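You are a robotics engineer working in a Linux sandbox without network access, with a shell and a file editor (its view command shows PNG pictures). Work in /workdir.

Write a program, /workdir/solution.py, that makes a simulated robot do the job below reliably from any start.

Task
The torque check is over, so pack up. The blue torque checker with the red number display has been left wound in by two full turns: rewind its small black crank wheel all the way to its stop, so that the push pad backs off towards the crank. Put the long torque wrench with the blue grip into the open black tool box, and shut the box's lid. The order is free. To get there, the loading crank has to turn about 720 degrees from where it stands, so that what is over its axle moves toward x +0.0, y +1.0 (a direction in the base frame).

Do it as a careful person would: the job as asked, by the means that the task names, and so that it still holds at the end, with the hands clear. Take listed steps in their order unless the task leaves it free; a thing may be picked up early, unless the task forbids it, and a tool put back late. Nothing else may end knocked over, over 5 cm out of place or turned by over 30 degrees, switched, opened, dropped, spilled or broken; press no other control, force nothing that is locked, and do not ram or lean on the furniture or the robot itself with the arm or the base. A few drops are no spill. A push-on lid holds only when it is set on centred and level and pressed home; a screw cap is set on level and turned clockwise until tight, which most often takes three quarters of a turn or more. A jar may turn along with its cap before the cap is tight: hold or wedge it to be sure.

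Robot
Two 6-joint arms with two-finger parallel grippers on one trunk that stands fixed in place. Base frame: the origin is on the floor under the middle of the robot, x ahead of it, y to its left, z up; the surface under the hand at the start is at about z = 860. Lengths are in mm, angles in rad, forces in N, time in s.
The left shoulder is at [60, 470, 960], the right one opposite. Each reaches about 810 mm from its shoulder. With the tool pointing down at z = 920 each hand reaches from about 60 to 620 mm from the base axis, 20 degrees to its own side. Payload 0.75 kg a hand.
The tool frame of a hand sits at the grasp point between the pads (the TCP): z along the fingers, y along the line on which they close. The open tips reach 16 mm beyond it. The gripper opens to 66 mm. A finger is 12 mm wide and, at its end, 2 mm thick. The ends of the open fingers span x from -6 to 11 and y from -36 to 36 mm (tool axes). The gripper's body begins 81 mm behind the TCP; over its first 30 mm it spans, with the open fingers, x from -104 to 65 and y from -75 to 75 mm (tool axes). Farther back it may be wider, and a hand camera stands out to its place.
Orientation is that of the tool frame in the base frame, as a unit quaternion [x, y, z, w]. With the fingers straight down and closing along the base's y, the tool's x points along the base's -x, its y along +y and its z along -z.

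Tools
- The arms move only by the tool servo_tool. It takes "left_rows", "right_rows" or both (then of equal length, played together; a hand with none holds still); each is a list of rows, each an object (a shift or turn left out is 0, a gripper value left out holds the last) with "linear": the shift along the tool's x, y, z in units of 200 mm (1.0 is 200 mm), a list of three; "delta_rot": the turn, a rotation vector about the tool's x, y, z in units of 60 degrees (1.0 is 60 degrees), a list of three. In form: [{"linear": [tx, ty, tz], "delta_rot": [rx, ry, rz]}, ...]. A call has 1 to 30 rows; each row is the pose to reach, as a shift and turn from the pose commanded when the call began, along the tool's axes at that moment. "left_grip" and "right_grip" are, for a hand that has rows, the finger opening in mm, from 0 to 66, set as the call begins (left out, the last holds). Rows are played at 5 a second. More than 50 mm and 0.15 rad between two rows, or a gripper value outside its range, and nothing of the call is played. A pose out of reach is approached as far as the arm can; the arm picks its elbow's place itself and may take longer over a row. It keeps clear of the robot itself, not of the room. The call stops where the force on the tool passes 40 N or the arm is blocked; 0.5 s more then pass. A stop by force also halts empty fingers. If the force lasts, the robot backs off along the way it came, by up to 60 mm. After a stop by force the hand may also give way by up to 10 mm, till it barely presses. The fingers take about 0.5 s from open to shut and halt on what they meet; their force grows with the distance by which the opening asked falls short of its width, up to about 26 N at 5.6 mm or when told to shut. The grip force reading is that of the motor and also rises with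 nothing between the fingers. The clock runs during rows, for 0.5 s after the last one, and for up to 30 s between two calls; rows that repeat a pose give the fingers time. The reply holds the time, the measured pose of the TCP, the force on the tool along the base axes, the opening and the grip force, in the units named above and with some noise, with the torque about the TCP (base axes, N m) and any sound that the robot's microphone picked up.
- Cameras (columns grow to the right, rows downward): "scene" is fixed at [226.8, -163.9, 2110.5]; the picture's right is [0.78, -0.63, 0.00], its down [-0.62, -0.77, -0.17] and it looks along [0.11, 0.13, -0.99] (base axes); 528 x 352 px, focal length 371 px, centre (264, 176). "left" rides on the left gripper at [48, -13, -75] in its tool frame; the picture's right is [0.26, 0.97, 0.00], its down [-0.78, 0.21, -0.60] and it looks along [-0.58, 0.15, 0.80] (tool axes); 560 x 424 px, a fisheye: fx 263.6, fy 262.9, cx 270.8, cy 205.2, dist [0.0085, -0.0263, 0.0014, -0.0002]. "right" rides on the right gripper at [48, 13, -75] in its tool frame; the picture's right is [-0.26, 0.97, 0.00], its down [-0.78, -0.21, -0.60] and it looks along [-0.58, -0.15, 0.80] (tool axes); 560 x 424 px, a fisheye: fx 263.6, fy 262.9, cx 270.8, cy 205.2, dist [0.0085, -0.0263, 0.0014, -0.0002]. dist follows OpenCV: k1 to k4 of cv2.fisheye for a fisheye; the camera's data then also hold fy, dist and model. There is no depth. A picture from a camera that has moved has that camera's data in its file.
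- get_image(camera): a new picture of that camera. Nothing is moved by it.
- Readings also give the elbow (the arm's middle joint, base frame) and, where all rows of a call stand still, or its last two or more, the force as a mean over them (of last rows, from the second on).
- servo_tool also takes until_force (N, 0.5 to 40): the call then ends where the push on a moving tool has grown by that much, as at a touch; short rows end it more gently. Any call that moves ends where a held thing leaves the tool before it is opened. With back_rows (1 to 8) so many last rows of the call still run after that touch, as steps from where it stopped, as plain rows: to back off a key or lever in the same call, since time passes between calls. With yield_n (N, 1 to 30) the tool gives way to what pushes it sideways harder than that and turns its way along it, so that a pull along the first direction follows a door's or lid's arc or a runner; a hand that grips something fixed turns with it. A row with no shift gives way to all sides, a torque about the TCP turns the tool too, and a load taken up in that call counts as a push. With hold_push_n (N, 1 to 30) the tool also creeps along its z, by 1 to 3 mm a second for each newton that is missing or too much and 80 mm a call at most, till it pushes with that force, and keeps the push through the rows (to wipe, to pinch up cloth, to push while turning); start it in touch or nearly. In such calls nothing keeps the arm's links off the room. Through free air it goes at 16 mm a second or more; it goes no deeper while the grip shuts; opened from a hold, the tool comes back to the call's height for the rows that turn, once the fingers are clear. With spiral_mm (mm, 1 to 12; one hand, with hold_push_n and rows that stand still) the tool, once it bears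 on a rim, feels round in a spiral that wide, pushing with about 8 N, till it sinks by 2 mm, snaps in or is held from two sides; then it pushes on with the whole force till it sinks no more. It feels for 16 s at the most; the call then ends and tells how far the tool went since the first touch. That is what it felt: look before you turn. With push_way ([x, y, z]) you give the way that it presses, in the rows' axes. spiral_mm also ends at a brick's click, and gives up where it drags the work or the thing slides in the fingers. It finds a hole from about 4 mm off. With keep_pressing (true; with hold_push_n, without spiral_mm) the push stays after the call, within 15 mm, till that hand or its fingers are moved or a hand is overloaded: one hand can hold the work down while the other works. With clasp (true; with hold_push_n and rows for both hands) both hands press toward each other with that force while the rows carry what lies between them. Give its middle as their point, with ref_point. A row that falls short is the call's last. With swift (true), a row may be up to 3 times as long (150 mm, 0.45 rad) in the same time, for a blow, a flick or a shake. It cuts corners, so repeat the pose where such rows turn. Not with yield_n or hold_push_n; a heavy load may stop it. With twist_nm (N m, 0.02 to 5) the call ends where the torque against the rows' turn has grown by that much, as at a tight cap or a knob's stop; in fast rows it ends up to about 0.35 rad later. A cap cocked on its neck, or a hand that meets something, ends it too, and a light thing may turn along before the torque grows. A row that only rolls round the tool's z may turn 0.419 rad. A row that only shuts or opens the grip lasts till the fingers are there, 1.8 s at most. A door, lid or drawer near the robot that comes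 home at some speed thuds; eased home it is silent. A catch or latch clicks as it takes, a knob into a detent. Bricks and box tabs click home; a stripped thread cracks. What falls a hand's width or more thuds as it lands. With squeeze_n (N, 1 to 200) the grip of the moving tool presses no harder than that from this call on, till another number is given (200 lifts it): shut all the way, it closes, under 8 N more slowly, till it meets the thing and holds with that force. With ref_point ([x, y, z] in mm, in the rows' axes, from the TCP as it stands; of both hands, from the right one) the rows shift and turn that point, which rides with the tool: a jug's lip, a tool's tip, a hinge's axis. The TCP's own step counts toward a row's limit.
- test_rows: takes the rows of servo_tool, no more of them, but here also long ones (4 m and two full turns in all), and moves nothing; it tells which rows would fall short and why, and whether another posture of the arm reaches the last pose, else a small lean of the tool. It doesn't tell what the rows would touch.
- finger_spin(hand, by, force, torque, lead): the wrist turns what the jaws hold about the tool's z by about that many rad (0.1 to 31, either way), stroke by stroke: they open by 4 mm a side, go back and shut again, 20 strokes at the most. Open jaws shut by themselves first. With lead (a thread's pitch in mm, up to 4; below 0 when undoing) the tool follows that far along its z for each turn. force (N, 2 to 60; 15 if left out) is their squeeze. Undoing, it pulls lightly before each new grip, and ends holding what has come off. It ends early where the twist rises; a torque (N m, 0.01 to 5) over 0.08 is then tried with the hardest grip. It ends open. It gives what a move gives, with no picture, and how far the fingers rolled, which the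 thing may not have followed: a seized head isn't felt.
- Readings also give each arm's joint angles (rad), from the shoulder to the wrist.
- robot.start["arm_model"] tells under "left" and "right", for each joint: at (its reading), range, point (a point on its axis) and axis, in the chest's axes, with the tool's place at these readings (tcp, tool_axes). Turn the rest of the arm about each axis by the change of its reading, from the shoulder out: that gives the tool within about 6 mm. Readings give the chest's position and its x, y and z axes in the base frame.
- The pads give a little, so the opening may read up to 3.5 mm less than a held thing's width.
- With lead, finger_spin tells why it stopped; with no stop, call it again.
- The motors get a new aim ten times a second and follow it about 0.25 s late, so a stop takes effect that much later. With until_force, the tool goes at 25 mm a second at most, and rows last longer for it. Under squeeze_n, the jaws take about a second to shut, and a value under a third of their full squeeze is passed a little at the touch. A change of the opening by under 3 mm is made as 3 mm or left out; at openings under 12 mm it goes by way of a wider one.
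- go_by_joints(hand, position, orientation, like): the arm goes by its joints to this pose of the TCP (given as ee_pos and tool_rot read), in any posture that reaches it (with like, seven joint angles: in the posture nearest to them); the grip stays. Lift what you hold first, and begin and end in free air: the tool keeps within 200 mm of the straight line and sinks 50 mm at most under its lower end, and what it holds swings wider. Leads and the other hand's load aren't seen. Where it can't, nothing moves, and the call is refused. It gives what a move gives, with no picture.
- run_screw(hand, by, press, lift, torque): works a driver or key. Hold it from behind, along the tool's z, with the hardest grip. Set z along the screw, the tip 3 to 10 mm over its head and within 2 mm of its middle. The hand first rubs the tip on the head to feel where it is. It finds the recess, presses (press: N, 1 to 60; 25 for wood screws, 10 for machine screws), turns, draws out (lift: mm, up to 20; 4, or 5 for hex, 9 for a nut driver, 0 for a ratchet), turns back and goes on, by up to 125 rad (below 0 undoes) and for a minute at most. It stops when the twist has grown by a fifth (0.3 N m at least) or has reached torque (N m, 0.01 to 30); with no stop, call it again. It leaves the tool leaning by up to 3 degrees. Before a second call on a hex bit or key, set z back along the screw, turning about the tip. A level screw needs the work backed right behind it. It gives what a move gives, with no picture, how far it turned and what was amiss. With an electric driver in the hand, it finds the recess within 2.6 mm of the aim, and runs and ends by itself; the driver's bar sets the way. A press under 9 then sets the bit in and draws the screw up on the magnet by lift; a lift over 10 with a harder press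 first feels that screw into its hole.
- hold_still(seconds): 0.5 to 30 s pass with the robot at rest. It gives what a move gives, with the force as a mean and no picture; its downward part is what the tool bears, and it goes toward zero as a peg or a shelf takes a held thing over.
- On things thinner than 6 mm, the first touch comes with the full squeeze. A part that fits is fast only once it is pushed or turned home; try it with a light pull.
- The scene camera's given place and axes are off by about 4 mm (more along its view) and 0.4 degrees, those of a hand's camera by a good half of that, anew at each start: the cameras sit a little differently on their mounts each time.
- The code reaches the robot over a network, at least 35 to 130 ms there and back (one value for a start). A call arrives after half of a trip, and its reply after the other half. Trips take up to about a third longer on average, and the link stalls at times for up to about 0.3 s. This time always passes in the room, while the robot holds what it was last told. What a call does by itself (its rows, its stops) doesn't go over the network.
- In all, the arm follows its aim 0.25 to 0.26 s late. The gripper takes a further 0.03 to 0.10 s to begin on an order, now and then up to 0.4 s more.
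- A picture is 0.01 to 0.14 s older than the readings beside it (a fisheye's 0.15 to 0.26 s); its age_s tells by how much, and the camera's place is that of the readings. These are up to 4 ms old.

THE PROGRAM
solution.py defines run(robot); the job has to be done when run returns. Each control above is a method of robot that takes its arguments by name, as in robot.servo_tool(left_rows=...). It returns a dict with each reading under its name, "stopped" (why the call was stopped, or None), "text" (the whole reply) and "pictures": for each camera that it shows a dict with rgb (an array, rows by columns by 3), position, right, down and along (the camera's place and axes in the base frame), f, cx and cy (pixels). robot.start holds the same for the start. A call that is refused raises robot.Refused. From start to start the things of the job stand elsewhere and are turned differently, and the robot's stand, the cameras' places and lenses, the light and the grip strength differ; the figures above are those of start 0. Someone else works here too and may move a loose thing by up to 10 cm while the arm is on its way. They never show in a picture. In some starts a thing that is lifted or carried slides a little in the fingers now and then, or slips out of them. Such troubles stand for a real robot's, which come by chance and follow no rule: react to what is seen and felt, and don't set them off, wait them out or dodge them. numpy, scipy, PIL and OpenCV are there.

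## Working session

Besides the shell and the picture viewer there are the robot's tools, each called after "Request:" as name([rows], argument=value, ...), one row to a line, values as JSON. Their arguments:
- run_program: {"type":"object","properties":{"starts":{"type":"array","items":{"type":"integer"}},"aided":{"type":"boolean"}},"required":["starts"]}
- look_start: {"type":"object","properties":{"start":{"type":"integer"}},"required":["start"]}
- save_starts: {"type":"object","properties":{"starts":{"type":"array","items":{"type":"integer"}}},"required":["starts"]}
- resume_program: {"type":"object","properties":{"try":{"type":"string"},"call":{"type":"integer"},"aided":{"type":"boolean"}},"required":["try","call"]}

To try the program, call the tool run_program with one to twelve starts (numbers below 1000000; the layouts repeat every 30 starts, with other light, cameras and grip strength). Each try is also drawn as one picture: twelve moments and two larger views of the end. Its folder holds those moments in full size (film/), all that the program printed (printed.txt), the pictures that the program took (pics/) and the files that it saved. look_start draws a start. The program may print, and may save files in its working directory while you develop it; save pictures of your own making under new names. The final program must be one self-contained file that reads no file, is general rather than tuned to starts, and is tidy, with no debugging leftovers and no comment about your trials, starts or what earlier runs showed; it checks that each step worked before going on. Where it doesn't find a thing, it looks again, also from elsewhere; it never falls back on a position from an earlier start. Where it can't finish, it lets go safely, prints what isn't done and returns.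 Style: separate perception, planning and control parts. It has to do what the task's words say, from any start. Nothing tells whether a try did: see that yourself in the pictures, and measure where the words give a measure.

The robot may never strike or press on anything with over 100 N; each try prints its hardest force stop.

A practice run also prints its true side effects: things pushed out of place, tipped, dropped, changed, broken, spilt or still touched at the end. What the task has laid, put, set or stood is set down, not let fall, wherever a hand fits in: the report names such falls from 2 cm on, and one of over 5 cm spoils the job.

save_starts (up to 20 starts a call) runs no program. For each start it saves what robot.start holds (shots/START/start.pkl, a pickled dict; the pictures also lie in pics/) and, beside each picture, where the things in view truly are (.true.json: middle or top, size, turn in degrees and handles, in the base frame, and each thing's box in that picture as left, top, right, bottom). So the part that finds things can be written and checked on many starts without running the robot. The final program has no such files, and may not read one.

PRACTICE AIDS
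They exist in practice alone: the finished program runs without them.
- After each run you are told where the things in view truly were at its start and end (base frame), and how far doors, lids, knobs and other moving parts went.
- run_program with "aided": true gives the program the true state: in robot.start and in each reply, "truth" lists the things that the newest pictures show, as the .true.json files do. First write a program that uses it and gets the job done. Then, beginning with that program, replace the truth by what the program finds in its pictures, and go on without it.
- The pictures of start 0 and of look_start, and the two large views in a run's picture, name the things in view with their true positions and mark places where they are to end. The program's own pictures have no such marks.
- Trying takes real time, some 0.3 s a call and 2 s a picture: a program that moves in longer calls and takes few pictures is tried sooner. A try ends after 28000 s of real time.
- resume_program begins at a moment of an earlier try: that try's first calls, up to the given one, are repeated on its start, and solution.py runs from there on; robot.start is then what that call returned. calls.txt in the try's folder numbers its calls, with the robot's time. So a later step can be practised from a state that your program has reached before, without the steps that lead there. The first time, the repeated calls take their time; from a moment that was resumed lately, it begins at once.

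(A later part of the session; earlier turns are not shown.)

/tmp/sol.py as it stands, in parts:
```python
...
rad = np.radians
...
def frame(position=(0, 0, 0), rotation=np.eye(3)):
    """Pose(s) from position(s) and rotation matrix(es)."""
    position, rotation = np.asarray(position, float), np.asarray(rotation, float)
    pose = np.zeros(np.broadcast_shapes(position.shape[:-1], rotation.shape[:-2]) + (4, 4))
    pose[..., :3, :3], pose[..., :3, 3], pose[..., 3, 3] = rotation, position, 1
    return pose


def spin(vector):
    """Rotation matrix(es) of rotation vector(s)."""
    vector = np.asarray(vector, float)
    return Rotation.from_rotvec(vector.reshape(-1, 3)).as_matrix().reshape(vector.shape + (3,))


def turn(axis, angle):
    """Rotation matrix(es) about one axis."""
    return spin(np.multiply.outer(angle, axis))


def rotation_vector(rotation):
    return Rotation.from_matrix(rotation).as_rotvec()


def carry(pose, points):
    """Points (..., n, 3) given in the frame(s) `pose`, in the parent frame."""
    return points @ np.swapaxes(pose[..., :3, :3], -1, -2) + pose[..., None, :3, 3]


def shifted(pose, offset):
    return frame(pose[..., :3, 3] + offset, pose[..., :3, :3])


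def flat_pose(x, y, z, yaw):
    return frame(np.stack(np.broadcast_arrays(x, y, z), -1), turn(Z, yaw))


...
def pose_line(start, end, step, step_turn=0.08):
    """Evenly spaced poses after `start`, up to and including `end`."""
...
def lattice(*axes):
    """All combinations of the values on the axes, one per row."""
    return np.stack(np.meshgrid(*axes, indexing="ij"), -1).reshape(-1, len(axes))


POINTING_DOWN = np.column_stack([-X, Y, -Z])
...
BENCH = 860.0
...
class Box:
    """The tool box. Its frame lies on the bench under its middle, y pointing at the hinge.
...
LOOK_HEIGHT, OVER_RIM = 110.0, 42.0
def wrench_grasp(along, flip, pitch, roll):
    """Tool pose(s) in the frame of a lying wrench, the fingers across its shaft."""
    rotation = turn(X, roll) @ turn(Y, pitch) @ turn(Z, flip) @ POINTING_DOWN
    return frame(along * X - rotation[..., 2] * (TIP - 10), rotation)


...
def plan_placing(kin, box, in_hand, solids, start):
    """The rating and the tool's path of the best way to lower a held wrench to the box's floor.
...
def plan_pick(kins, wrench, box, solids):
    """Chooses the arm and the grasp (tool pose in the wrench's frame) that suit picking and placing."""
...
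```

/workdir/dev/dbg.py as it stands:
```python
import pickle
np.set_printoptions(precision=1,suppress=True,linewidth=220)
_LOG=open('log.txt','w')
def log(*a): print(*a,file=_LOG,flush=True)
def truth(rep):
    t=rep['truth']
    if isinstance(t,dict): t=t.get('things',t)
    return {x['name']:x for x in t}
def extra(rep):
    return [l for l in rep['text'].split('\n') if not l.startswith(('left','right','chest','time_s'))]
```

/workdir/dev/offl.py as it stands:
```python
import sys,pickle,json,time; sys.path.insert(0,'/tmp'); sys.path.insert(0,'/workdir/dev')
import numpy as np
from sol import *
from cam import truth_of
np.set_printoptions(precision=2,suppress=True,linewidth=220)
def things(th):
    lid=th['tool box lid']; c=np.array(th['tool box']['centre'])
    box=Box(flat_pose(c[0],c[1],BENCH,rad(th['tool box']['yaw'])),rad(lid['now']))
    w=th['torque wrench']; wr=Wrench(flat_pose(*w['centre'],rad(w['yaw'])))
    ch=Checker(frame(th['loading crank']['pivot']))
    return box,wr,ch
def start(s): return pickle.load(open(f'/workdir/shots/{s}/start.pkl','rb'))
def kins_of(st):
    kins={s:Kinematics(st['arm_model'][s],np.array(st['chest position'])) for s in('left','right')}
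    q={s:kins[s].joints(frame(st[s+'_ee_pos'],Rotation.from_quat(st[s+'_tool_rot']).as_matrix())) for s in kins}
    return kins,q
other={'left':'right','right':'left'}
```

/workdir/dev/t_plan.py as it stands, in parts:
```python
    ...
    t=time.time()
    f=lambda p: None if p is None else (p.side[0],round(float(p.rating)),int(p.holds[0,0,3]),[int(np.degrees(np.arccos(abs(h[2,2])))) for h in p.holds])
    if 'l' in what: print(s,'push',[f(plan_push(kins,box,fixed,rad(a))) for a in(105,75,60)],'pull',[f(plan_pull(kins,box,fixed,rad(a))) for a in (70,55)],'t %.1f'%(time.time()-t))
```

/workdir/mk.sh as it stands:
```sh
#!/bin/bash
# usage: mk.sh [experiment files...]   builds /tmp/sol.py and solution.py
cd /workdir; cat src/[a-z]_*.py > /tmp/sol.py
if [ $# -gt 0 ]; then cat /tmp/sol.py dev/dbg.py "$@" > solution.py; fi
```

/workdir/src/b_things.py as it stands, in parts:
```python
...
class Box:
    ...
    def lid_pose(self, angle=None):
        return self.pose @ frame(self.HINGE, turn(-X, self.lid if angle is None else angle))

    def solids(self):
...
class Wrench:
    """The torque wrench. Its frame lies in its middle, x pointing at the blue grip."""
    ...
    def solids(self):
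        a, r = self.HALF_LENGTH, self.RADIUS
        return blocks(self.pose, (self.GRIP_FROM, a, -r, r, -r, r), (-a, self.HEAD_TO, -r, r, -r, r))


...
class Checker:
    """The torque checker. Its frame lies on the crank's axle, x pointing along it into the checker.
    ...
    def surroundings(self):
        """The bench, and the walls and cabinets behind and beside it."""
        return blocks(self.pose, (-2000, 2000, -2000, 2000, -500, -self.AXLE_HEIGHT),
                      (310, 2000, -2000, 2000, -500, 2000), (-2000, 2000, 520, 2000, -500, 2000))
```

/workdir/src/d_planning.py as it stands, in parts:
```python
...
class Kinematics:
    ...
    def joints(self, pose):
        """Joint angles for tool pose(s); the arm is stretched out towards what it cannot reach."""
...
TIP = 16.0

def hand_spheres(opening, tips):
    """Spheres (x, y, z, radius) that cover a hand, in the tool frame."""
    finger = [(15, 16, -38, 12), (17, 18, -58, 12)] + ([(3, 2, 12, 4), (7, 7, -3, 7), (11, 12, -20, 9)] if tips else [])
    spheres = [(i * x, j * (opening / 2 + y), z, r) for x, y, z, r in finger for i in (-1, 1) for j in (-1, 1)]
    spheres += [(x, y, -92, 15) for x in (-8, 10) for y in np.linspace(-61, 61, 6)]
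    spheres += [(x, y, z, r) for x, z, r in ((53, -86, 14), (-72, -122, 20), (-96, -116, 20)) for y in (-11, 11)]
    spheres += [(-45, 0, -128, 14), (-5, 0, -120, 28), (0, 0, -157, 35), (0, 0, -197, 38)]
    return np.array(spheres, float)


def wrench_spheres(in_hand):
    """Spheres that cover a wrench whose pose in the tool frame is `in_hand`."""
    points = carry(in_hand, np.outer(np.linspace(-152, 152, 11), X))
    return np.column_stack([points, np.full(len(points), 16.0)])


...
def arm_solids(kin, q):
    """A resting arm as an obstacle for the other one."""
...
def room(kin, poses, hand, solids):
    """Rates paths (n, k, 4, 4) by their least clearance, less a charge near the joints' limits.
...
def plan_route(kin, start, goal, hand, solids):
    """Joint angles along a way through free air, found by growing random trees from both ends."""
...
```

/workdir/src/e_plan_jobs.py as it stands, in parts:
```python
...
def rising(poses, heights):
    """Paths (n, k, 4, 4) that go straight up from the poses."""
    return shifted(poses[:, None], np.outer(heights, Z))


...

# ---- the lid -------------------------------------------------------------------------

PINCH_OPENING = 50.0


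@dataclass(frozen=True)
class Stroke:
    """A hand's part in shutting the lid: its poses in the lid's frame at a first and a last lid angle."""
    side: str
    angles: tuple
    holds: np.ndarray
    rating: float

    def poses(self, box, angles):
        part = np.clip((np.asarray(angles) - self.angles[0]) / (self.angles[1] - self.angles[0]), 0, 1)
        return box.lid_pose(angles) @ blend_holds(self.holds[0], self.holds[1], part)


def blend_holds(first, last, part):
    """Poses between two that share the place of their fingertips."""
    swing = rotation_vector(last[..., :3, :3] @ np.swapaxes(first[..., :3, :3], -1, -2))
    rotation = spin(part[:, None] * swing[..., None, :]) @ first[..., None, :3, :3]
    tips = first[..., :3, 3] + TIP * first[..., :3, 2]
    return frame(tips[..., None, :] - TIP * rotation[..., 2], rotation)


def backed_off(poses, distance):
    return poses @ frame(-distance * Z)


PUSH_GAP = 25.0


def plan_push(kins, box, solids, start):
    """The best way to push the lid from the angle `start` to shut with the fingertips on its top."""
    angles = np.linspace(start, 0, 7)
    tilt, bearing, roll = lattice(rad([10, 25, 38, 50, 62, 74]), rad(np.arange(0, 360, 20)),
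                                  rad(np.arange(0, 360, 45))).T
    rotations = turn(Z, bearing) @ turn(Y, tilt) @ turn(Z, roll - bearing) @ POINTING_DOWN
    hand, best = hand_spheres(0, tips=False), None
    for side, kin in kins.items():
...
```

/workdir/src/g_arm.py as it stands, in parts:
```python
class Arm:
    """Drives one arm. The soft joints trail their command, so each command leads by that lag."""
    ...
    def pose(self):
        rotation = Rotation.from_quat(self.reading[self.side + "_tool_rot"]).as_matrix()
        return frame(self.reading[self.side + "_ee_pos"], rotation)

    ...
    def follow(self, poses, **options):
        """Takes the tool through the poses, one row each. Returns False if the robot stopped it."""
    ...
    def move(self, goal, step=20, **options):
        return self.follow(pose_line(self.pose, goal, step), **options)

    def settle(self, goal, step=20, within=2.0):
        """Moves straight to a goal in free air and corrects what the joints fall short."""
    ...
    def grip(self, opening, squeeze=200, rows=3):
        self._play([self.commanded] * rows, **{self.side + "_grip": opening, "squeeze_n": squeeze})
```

```bash
cd /workdir && python3 - <<'E'
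s=open('src/e_plan_jobs.py').read()
a=s.index('# ---- the lid')
s=s[:a]+'''# ---- the lid -------------------------------------------------------------------------

PINCH_OPENING, PINCH_GAP, PUSH_GAP = 50.0, 75.0, 28.0


@dataclass(frozen=True)
class Stroke:
    """A hand's part in shutting the lid: tool poses in the lid's frame, one for each lid angle."""
    side: str
    angles: np.ndarray
    holds: np.ndarray
    rating: float

    def poses(self, box):
        return box.lid_pose(self.angles) @ self.holds


def backed_off(poses, distance):
    return poses @ frame(-distance * Z)


def resting_on_lid(along, rotations):
    """Tool poses in the lid's frame at which the shut fingers, turned as given, bear on its front."""
    poses = frame(np.array([along, Box.LID_FRONT + 30, 0]) - TIP * rotations[..., 2], rotations)
    fingers = finger_spheres(0)
    x, y, z = np.moveaxis(carry(poses, fingers[:, :3]), -1, 0)
    beside = np.maximum(np.maximum(Box.LID_FRONT - y, np.abs(x) - Box.HALF_LENGTH), 0)
    below = np.where(beside < fingers[:, 3], np.sqrt(np.abs(fingers[:, 3] ** 2 - beside ** 2)) - z, -np.inf)
    return shifted(poses, (Box.LID_TOP + below.max(-1))[..., None] * Z)


def blend(first, last, count):
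    """Rotations (n, count, 3, 3) that go evenly from each of the first to each of the last."""
    swing = rotation_vector(last @ np.swapaxes(first, -1, -2))
    return spin(np.linspace(0, 1, count)[:, None] * swing[:, None]) @ first[:, None]


def plan_push(kins, box, solids):
    """The best way to push the lid shut with the fingers on its top, or None."""
    angles = np.linspace(box.lid, 0, 8)
    tilt, bearing, roll = lattice(rad(np.arange(10, 116, 15)), rad(np.arange(0, 360, 20)), rad(np.arange(0, 360, 45))).T
    rotations = turn(Z, bearing) @ turn(Y, tilt) @ turn(Z, roll - bearing) @ POINTING_DOWN
    best = None
    for side, kin in kins.items():
        around = [solids[side] + replace(box, lid=angle).solids() for angle in angles]
        for along in (-130, -65, 0, 65, 130):
            holds, ends = resting_on_lid(along, rotations), []
            for k, charge in ((0, 6), (-1, 14)):
                paths = box.lid_pose(angles[k]) @ rising(holds, (0, PUSH_GAP))
                rating = room(kin, paths, BODY_SPHERES, [around[k]] * 2) - charge * tilt
                kept = np.argsort(-rating)[:60]
                kept = kept[rating[kept] > 0]
                ends.append((kept, rating[kept], kin.joints(paths[kept, 0])))
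            (firsts, first_rating, first_q), (lasts, last_rating, last_q) = ends
            travel = np.abs(first_q[:, None] - last_q)[..., 3:].sum(-1)
            promise = (first_rating[:, None] + last_rating) / 2 - 2.5 * travel - 0.02 * abs(along)
            if not promise.size:
                continue
            i, j = np.unravel_index(np.argsort(-promise, axis=None)[:25], promise.shape)
            strokes = resting_on_lid(along, blend(rotations[firsts[i]], rotations[lasts[j]], len(angles)))
            rating = promise[i, j] + np.minimum(room(kin, box.lid_pose(angles) @ strokes, BODY_SPHERES, around) - 20, 0)
            k = np.argmax(rating)
            if rating[k] > (best.rating if best else -5):
                fine = resting_on_lid(along, blend(rotations[firsts[i]], rotations[lasts[j]], 29)[k])
                best = Stroke(side, np.linspace(box.lid, 0, 29), fine, rating[k])
    return best


def plan_pull(kins, box, solids, end):
    """The best way to pinch the lid's front wall and draw the lid forward to the angle `end`, or None."""
    angles = np.linspace(box.lid, end, 5)
    along, slant, flip = lattice((-160, -63, 63, 160), rad(np.arange(-60, 61, 10)), (0, np.pi)).T
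    rim = np.column_stack([along, np.full(len(along), box.LID_FRONT + 1), np.full(len(along), 15.0)])
    holds = frame(rim, turn(Y, slant) @ turn(Z, flip))
    paths = box.lid_pose(angles) @ holds[:, None]
    paths = np.concatenate([backed_off(paths[:, :1], PINCH_GAP), paths, backed_off(paths[:, -1:], PINCH_GAP)], 1)
    best = None
    for side, kin in kins.items():
        around = [solids[side] + replace(box, lid=angle).solids() for angle in (angles[0], *angles, end)]
        rating = room(kin, paths, hand_spheres(PINCH_OPENING, tips=False), around)
        travel = np.abs(np.diff(kin.joints(paths), axis=1))[..., 3:].sum((1, 2))
        rating -= 6 * np.abs(slant) + 0.05 * np.abs(along) + 1.5 * travel
        k = np.argmax(rating)
        if rating[k] > (best.rating if best else -5):
            best = Stroke(side, np.linspace(box.lid, end, 16), holds[[k] * 16], rating[k])
    return best
'''
open('src/e_plan_jobs.py','w').write(s)
s=open('src/d_planning.py').read()
a=s.index('def hand_spheres'); b=s.index('def wrench_spheres')
s=s[:a]+'''BODY_SPHERES = np.array(
    [(x, y, -92, 15) for x in (-8, 10) for y in np.linspace(-61, 61, 6)]
    + [(x, y, z, r) for x, z, r in ((53, -86, 14), (-72, -122, 20), (-96, -116, 20)) for y in (-11, 11)]
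    + [(-45, 0, -128, 14), (-5, 0, -120, 28), (0, 0, -157, 35), (0, 0, -197, 38)])


def finger_spheres(opening):
    """Spheres (x, y, z, radius) that cover the fingers, in the tool frame, from the tips back."""
    finger = (3, 2, 12, 4), (5, 4, 5, 5), (7, 7, -3, 7), (11, 12, -20, 9), (15, 16, -38, 12), (17, 18, -58, 12)
    return np.array([(i * x, j * (opening / 2 + y), z, r) for x, y, z, r in finger for i in (-1, 1) for j in (-1, 1)])


def hand_spheres(opening, tips):
    fingers = finger_spheres(opening)
    return np.vstack([fingers if tips else fingers[-8:], BODY_SPHERES])


'''+s[b:]
open('src/d_planning.py','w').write(s)
s=open('dev/t_plan.py').read()
s=s.replace("plan_push(kins,box,fixed,rad(a))) for a in(105,75,60)","plan_push(kins,replace(box,lid=rad(a)),fixed)) for a in(105,80,70,60)").replace("for a in (70,55)","for a in (70,60)").replace("np.arccos(abs(h[2,2])))) for h in p.holds]","np.arccos(-h[2,2]))) for h in p.holds[[0,-1]]]")
open('dev/t_plan.py','w').write(s)
E
./mk.sh; cd dev; python3 t_plan.py l $(seq 0 19)
```

```text
0 push [None, ('r', 15, -137, [115, 10]), ('r', 18, -132, [100, 9]), ('r', 21, -7, [85, 10])] pull [('r', 20, 63, [180, 180]), ('r', 19, 63, [180, 180])] t 0.8
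1 push [('l', 14, -144, [70, 10]), ('l', 16, -145, [70, 10]), ('l', 17, -144, [70, 9]), ('l', 19, -142, [55, 9])] pull [('r', 18, 63, [180, 180]), ('r', 17, 63, [180, 180])] t 0.7
2 push [('l', 21, 66, [10, 10]), ('l', 22, 0, [9, 24]), ('l', 22, 0, [9, 25]), ('l', 22, 0, [9, 24])] pull [None, None] t 1.1
3 push [('l', 15, -145, [85, 10]), ('l', 18, -137, [100, 10]), ('l', 20, -72, [85, 10]), ('l', 22, -7, [85, 10])] pull [('l', 21, -63, [180, 180]), ('l', 20, -63, [180, 180])] t 0.9
4 push [('l', 17, 131, [9, 24]), ('l', 20, 129, [9, 24]), ('l', 20, 66, [9, 24]), ('l', 20, 66, [9, 24])] pull [None, None] t 1.1
5 push [None, ('r', -2, 145, [100, 24]), ('r', 12, 145, [85, 25]), ('l', 17, -2, [115, 10])] pull [('l', 17, -63, [170, 170]), ('l', 16, -63, [180, 180])] t 0.6
6 push [('r', 9, 144, [85, 40]), ('r', 12, 145, [85, 25]), ('l', 18, -67, [115, 9]), ('l', 21, -2, [100, 9])] pull [('l', 20, 63, [180, 180]), ('l', 19, 63, [180, 180])] t 0.7
7 push [('r', 14, 145, [85, 9]), ('r', 16, 145, [70, 10]), ('r', 19, 137, [85, 10]), ('r', 20, 72, [85, 10])] pull [('r', 21, 63, [180, 180]), ('r', 20, 63, [180, 180])] t 0.8
8 push [None, ('l', 15, -145, [85, 10]), ('l', 18, -137, [100, 9]), ('l', 20, -72, [85, 10])] pull [('l', 20, -63, [180, 180]), ('l', 19, -63, [180, 180])] t 0.7
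9 push [('l', 22, 0, [9, 9]), ('l', 23, -1, [10, 10]), ('l', 23, 0, [9, 9]), ('l', 24, -2, [9, 9])] pull [None, None] t 1.1
10 push [('r', 19, -131, [10, 10]), ('r', 20, -128, [9, 9]), ('r', 21, -128, [9, 9]), ('r', 21, -127, [10, 10])] pull [('r', -1, -63, [150, 150]), ('r', -1, -63, [150, 150])] t 1.0
11 push [('l', 22, 1, [24, 10]), ('l', 24, 0, [9, 9]), ('l', 24, 0, [10, 10]), ('l', 24, -1, [10, 10])] pull [('r', 5, -63, [150, 150]), ('r', 3, -63, [150, 150])] t 1.2
12 push [None, ('l', 9, -144, [100, 9]), ('l', 15, -144, [85, 9]), ('l', 19, -137, [85, 10])] pull [('l', 20, -63, [180, 180]), ('l', 20, -63, [180, 180])] t 0.7
13 push [('l', 8, -145, [100, 9]), ('l', 14, -145, [85, 10]), ('l', 16, -137, [100, 10]), ('l', 19, -137, [85, 10])] pull [('l', 21, -63, [180, 180]), ('l', 20, -63, [180, 180])] t 0.7
14 push [('r', 12, 145, [85, 10]), ('r', 16, 145, [70, 10]), ('r', 19, 137, [85, 10]), ('r', 22, 7, [85, 10])] pull [('r', 21, 63, [180, 180]), ('r', 20, 63, [180, 180])] t 0.8
15 push [None, ('r', 9, 145, [85, 25]), ('l', 15, -137, [115, 10]), ('l', 18, -132, [100, 9])] pull [('l', 19, -63, [180, 180]), ('l', 18, -63, [180, 180])] t 0.7
16 push [('l', 14, -132, [9, 39]), ('l', 16, -132, [9, 39]), ('l', 17, -135, [24, 40]), ('l', 18, -136, [24, 39])] pull [('r', 12, -63, [170, 170]), ('r', 11, -63, [170, 170])] t 0.7
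17 push [('l', 21, 65, [9, 9]), ('l', 22, 0, [9, 25]), ('l', 22, 0, [9, 24]), ('l', 22, 62, [9, 9])] pull [None, None] t 1.1
18 push [('r', 20, -70, [25, 10]), ('r', 21, -7, [40, 25]), ('r', 22, -7, [40, 25]), ('r', 22, -7, [39, 24])] pull [('r', 18, -63, [160, 160]), ('r', 16, -63, [160, 160])] t 1.0
19 push [None, ('r', 11, 145, [85, 10]), ('r', 16, 132, [115, 10]), ('r', 18, 137, [85, 9])] pull [('r', 20, 63, [180, 180]), ('r', 20, 63, [180, 180])] t 0.7
```

```bash
cd /workdir && cat >> src/g_arm.py <<'E'

    def travel(self, goal, hand, solids):
        """Goes to a goal by a way that keeps clear of the solids."""
        route = plan_route(self.kin, self.joints, self.kin.joints(goal), hand, solids)
        return self.follow(self.kin.pose(route)) and self.settle(goal)
E
cat > dev/x_lid.py <<'E'
KNOWN={}
def things(rep):
    KNOWN.update(truth(rep)); th=KNOWN
    lid=th['tool box lid']; c=np.array(th['tool box']['centre'])
    box=Box(flat_pose(c[0],c[1],BENCH,rad(th['tool box']['yaw'])),rad(lid['now']))
    w=th['torque wrench']; wr=Wrench(flat_pose(*w['centre'],rad(w['yaw'])))
    return box,wr,Checker(frame(th['loading crank']['pivot']))
def run(robot):
    arms={s:Arm(robot,s) for s in('left','right')}; kins={s:a.kin for s,a in arms.items()}
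    home={s:a.pose for s,a in arms.items()}
    other={'left':'right','right':'left'}
    box,wr,ch=things(robot.start)
    fixed={sd:ch.solids()+ch.surroundings()+arm_solids(kins[other[sd]],arms[other[sd]].joints) for sd in kins}
    sol={sd:fixed[sd]+box.solids() for sd in kins}
    def rep(A,tag):
        things(A.reading); w=KNOWN['torque wrench']
        log(tag,'t',A.reading['time_s'],'p',A.pose[:3,3],'lag',A.pose[:3,3]-A.commanded[:3,3],'o',A.opening,'F',A.force,'W',w['centre'],w['yaw'],w['tilt'],w['foot_top_z'],'lid',KNOWN['tool box lid']['now'],KNOWN['tool box']['centre'][:2],extra(A.reading))
    if abs(wr.pose[1,3]+419)<3:
        A=arms['right']; A.grip(46)
        for off in (-45,-25,25,45):
            box,wr,ch=things(A.reading)
            P=wr.pose@wrench_grasp(off,0,0,0)
            A.travel(shifted(P,60*Z),hand_spheres(46,True),sol['right']); A.settle(shifted(P,5*Z),10); A.grip(0); rep(A,'off %d shut'%off)
            A.move(shifted(P,70*Z),10); rep(A,'  up'); A.grip(0,200,8); rep(A,'  wait'); A.move(shifted(P,5*Z),8); A.grip(46); A.move(shifted(P,60*Z))
        box,wr,ch=things(A.reading)
    side,g=plan_pick(kins,wr,box,sol); A=arms[side]; A.grip(46)
    A.travel(shifted(wr.pose@g,LOOK_HEIGHT*Z),hand_spheres(46,True),sol[side]); rep(A,'hover'); robot.get_image(camera=side); robot.get_image(camera='scene')
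    box,wr,ch=things(A.reading); P=wr.pose@g
    A.settle(shifted(P,40*Z)); robot.get_image(camera=side)
    A.move(shifted(P,2*Z),8); rep(A,'down'); A.grip(0); rep(A,'shut'); inh=np.linalg.inv(g)
    A.settle(shifted(P,LOOK_HEIGHT*Z),15); rep(A,'up'); robot.get_image(camera=side); robot.get_image(camera='scene')
    _,path=plan_placing(A.kin,box,inh,sol[side],A.joints)
    A.travel(path[0],np.vstack([hand_spheres(16,True),wrench_spheres(inh)]),sol[side]); rep(A,'over'); robot.get_image(camera=side); robot.get_image(camera='scene')
    for p in path[1:-1]: A.move(p,10); rep(A,' lower')
    robot.get_image(camera=side); robot.get_image(camera='scene')
    for h in (15,5,-3,-10): A.move(shifted(path[-1],h*Z),5); rep(A,' low %d'%h)
    A.grip(30); rep(A,'open')
    A.follow([q for a,b in zip(path[:0:-1],path[-2::-1]) for q in pose_line(a,b,15)]); rep(A,'out'); robot.get_image(camera=side)
    A.travel(home[side],hand_spheres(30,True),sol[side]); rep(A,'home'); robot.get_image(camera='scene')
    box,wr,ch=things(A.reading)
    push=plan_push(kins,box,fixed)
    if push is None or push.rating<14:
        pull=plan_pull(kins,box,fixed,rad(62)); A=arms[pull.side]; ps=pull.poses(box); A.grip(PINCH_OPENING)
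        A.travel(backed_off(ps[0],PINCH_GAP),hand_spheres(PINCH_OPENING,True),fixed[pull.side]+box.solids()); rep(A,'prepinch'); robot.get_image(camera=pull.side)
        A.settle(ps[0],12); rep(A,'at'); A.grip(0,8); rep(A,'pinched')
        for k in range(1,16,5): A.follow(ps[k:k+5]); rep(A,' pull %.0f'%np.degrees(pull.angles[k+4]))
        A.grip(PINCH_OPENING); rep(A,'released'); A.move(backed_off(ps[-1],PINCH_GAP),12); rep(A,'back')
        box,wr,ch=things(A.reading)
        A.travel(home[pull.side],hand_spheres(PINCH_OPENING,True),fixed[pull.side]+box.solids()); rep(A,'home'); robot.get_image(camera='scene')
        box,wr,ch=things(A.reading)
        push=plan_push(kins,box,fixed)
    A=arms[push.side]; A.grip(0); ps=push.poses(box); log('push',push.side,push.rating,push.holds[0,:3,3],push.holds[-1,:3,3])
    A.travel(box.lid_pose()@shifted(push.holds[0],PUSH_GAP*Z),hand_spheres(0,True),fixed[push.side]+box.solids()); rep(A,'prepush')
    A.move(ps[0],8)
    for k in range(1,29,4): A.follow(ps[k:k+4]); rep(A,' push %.0f'%np.degrees(push.angles[k+3]))
    for h in (4,8,12,16,20):
        ok=A.move(shifted(ps[-1],-h*Z),2); rep(A,' press %d'%h)
        if not ok: break
    A.move(shifted(ps[-1],50*Z),10); rep(A,'off'); box,wr,ch=things(A.reading)
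    A.travel(home[push.side],hand_spheres(0,True),fixed[push.side]+box.solids()); rep(A,'home'); robot.get_image(camera='scene')
E
./mk.sh dev/x_lid.py
```

```text
(no output)
```

Request:
run_program(starts=[0,5,9], aided=true)

```text
start 0: the program ran to its end; ended at 172 s after 110 calls; force stops 1, the hardest at 40 N; side effects: tool box was pushed out of place; picture: runs/007_start0/film.png
truly, at the start (base frame, mm): loading crank middle [458.0, 370.0, 919.0], turned to 720.0 degrees (shut 0.0, open 1080.0); torque wrench middle [414.0, -419.0, 873.0], turned 0.0 degrees; tool box middle [447.0, -216.0, 921.0], turned -18.0 degrees; tool box lid middle [502.0, -50.0, 1077.0], turned to 105.0 degrees (shut 0.0, open 105.0); tool battery middle [500.0, -559.0, 892.0], turned -90.0 degrees; torque checker push pad middle [574.0, 370.0, 919.0], slid to -0.0 (shut 0.0, open 26.0); red rag middle [403.0, -751.0, 861.0], its own corners [[274.0, -688.0, 861.0], [336.0, -875.0, 862.0], [525.0, -813.0, 861.0], [463.0, -626.0, 861.0]], 100% lying open
truly, at the end (base frame, mm): loading crank middle [458.0, 370.0, 919.0], turned to 720.0 degrees (shut 0.0, open 1080.0); tool box middle [415.0, -286.0, 922.0], turned -41.0 degrees; tool box lid middle [414.0, -287.0, 1027.0], turned to -0.0 degrees (shut 0.0, open 105.0); tool battery middle [500.0, -559.0, 892.0], turned -90.0 degrees; torque checker push pad middle [574.0, 370.0, 919.0], slid to -0.0 (shut 0.0, open 26.0); red rag middle [403.0, -751.0, 861.0], its own corners [[274.0, -688.0, 861.0], [336.0, -875.0, 862.0], [525.0, -813.0, 861.0], [463.0, -626.0, 861.0]], 100% lying open
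truly, parts that move: loading crank turns from 0 (shut) to 1080 (open) degrees: 720 at the start, 720 to 720 on the way, 720 at the end; tool box lid turns from 0 (shut) to 105 (open) degrees: 105 at the start, -0 to 105 on the way, -0 at the end; torque checker push pad slides from 0 (shut) to 26 (open) mm: -0 at the start, -0 to -0 on the way, -0 at the end; thirty millimetre black bolt drawer slides from 0 (shut) to 126 (open) mm: 0 at the start, 0 to 0 on the way, 0 at the end; twelve millimetre brass bolt drawer slides from 0 (shut) to 126 (open) mm: 0 at the start, 0 to 0 on the way, 0 at the end; thirty-five millimetre black bolt drawer slides from 0 (shut) to 126 (open) mm: 0 at the start, 0 to 0 on the way, 0 at the end; sixteen millimetre brass bolt drawer slides from 0 (shut) to 126 (open) mm: 0 at the start, 0 to 0 on the way, 0 at the end; twelve millimetre black bolt drawer slides from 0 (shut) to 126 (open) mm: 0 at the start, 0 to 0 on the way, 0 at the end

start 5: the program crashed; ended at 77 s after 53 calls; force stops 7, the hardest at 40 N; side effects: tool box lid is still touched; torque wrench was let fall 4 cm into its place; picture: runs/007_start5/film.png
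truly, at the start (base frame, mm): loading crank middle [558.0, 420.0, 919.0], turned to 720.0 degrees (shut 0.0, open 1080.0); torque wrench middle [514.0, -233.0, 873.0], turned -168.0 degrees; tool box middle [464.0, 134.0, 921.0], turned -103.0 degrees; tool box lid middle [634.0, 94.0, 1077.0], turned to 105.0 degrees (shut 0.0, open 105.0); tool battery middle [600.0, -341.0, 892.0], turned -90.0 degrees; red rag middle [503.0, -701.0, 861.0], its own corners [[374.0, -638.0, 861.0], [436.0, -825.0, 862.0], [625.0, -763.0, 861.0], [563.0, -576.0, 861.0]], 100% lying open; torque checker push pad middle [674.0, 420.0, 919.0], slid to -0.0 (shut 0.0, open 26.0)
truly, at the end (base frame, mm): loading crank middle [558.0, 420.0, 919.0], turned to 720.0 degrees (shut 0.0, open 1080.0); torque wrench middle [489.0, 123.0, 877.0], turned -103.0 degrees; tool box middle [464.0, 134.0, 922.0], turned -103.0 degrees; tool box lid middle [493.0, 127.0, 1070.0], turned to 26.6 degrees (shut 0.0, open 105.0); battery charger power switch middle [596.0, -2.0, 888.0], turned to 0.0 degrees (shut 0.0, open 90.0); torque checker push pad middle [674.0, 420.0, 919.0], slid to -0.0 (shut 0.0, open 26.0); tool battery middle [600.0, -341.0, 892.0], turned -90.0 degrees; red rag middle [503.0, -701.0, 861.0], its own corners [[374.0, -638.0, 861.0], [436.0, -825.0, 862.0], [625.0, -763.0, 861.0], [563.0, -576.0, 861.0]], 100% lying open
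truly, parts that move: loading crank turns from 0 (shut) to 1080 (open) degrees: 720 at the start, 720 to 720 on the way, 720 at the end; tool box lid turns from 0 (shut) to 105 (open) degrees: 105 at the start, 26.6 to 105 on the way, 26.6 at the end; torque checker push pad slides from 0 (shut) to 26 (open) mm: -0 at the start, -0 to -0 on the way, -0 at the end; thirty millimetre black bolt drawer slides from 0 (shut) to 126 (open) mm: 0 at the start, 0 to 0 on the way, 0 at the end; twelve millimetre black bolt drawer slides from 0 (shut) to 126 (open) mm: 0 at the start, 0 to 0 on the way, 0 at the end; twelve millimetre brass bolt drawer slides from 0 (shut) to 126 (open) mm: 0 at the start, 0 to 0 on the way, 0 at the end; thirty millimetre stainless bolt drawer slides from 0 (shut) to 126 (open) mm: 0 at the start, 0 to 0 on the way, 0 at the end; thirty-five millimetre black bolt drawer slides from 0 (shut) to 126 (open) mm: 0 at the start, 0 to 0 on the way, 0 at the end
Traceback (most recent call last):
  File "solution.py", line 636, in run
    A.travel(home[pull.side],hand_spheres(PINCH_OPENING,True),fixed[pull.side]+box.solids()); rep(A,'home'); robot.get_image(camera='scene')
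    ~~~~~~~~^^^^^^^^^^^^^^^^^^^^^^^^^^^^^^^^^^^^^^^^^^^^^^^^^^^^^^^^^^^^^^^^^^^^^^^^^^^^^^^^
  File "solution.py", line 576, in travel
    route = plan_route(self.kin, self.joints, self.kin.joints(goal), hand, solids)
  File "solution.py", line 350, in plan_route
    raise Trouble("there is no free way for the arm")
<run_path>.Trouble: there is no free way for the arm

start 9: the program ran to its end; ended at 93 s after 59 calls; force stops 0; side effects: torque wrench was let fall 2 cm into its place; picture: runs/007_start9/film.png
truly, at the start (base frame, mm): loading crank middle [458.0, 420.0, 919.0], turned to 720.0 degrees (shut 0.0, open 1080.0); torque wrench middle [441.0, -108.0, 873.0], turned 177.0 degrees; tool box middle [383.0, 160.0, 921.0], turned 82.0 degrees; tool box lid middle [210.0, 183.0, 1077.0], turned to 105.0 degrees (shut 0.0, open 105.0); torque checker push pad middle [574.0, 420.0, 919.0], slid to -0.0 (shut 0.0, open 26.0); red rag middle [403.0, -701.0, 861.0], its own corners [[274.0, -638.0, 861.0], [336.0, -825.0, 862.0], [525.0, -763.0, 861.0], [463.0, -576.0, 861.0]], 100% lying open; tool battery middle [500.0, -238.0, 892.0], turned -90.0 degrees
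truly, at the end (base frame, mm): loading crank middle [458.0, 420.0, 919.0], turned to 720.0 degrees (shut 0.0, open 1080.0); torque wrench middle [441.0, -98.0, 873.0], turned 175.0 degrees; tool box middle [379.0, 158.0, 922.0], turned 81.0 degrees; tool box lid middle [380.0, 158.0, 1027.0], turned to -0.0 degrees (shut 0.0, open 105.0); torque checker push pad middle [574.0, 420.0, 919.0], slid to -0.0 (shut 0.0, open 26.0); red rag middle [403.0, -701.0, 861.0], its own corners [[274.0, -638.0, 861.0], [336.0, -825.0, 862.0], [525.0, -763.0, 861.0], [463.0, -576.0, 861.0]], 100% lying open; tool battery middle [500.0, -238.0, 892.0], turned -90.0 degrees
truly, parts that move: loading crank turns from 0 (shut) to 1080 (open) degrees: 720 at the start, 720 to 720 on the way, 720 at the end; tool box lid turns from 0 (shut) to 105 (open) degrees: 105 at the start, -0 to 105 on the way, -0 at the end; torque checker push pad slides from 0 (shut) to 26 (open) mm: -0 at the start, -0 to -0 on the way, -0 at the end; battery charger power switch turns from 0 (shut) to 90 (open) degrees: 0 at the start, 0 to 0 on the way, 0 at the end
```

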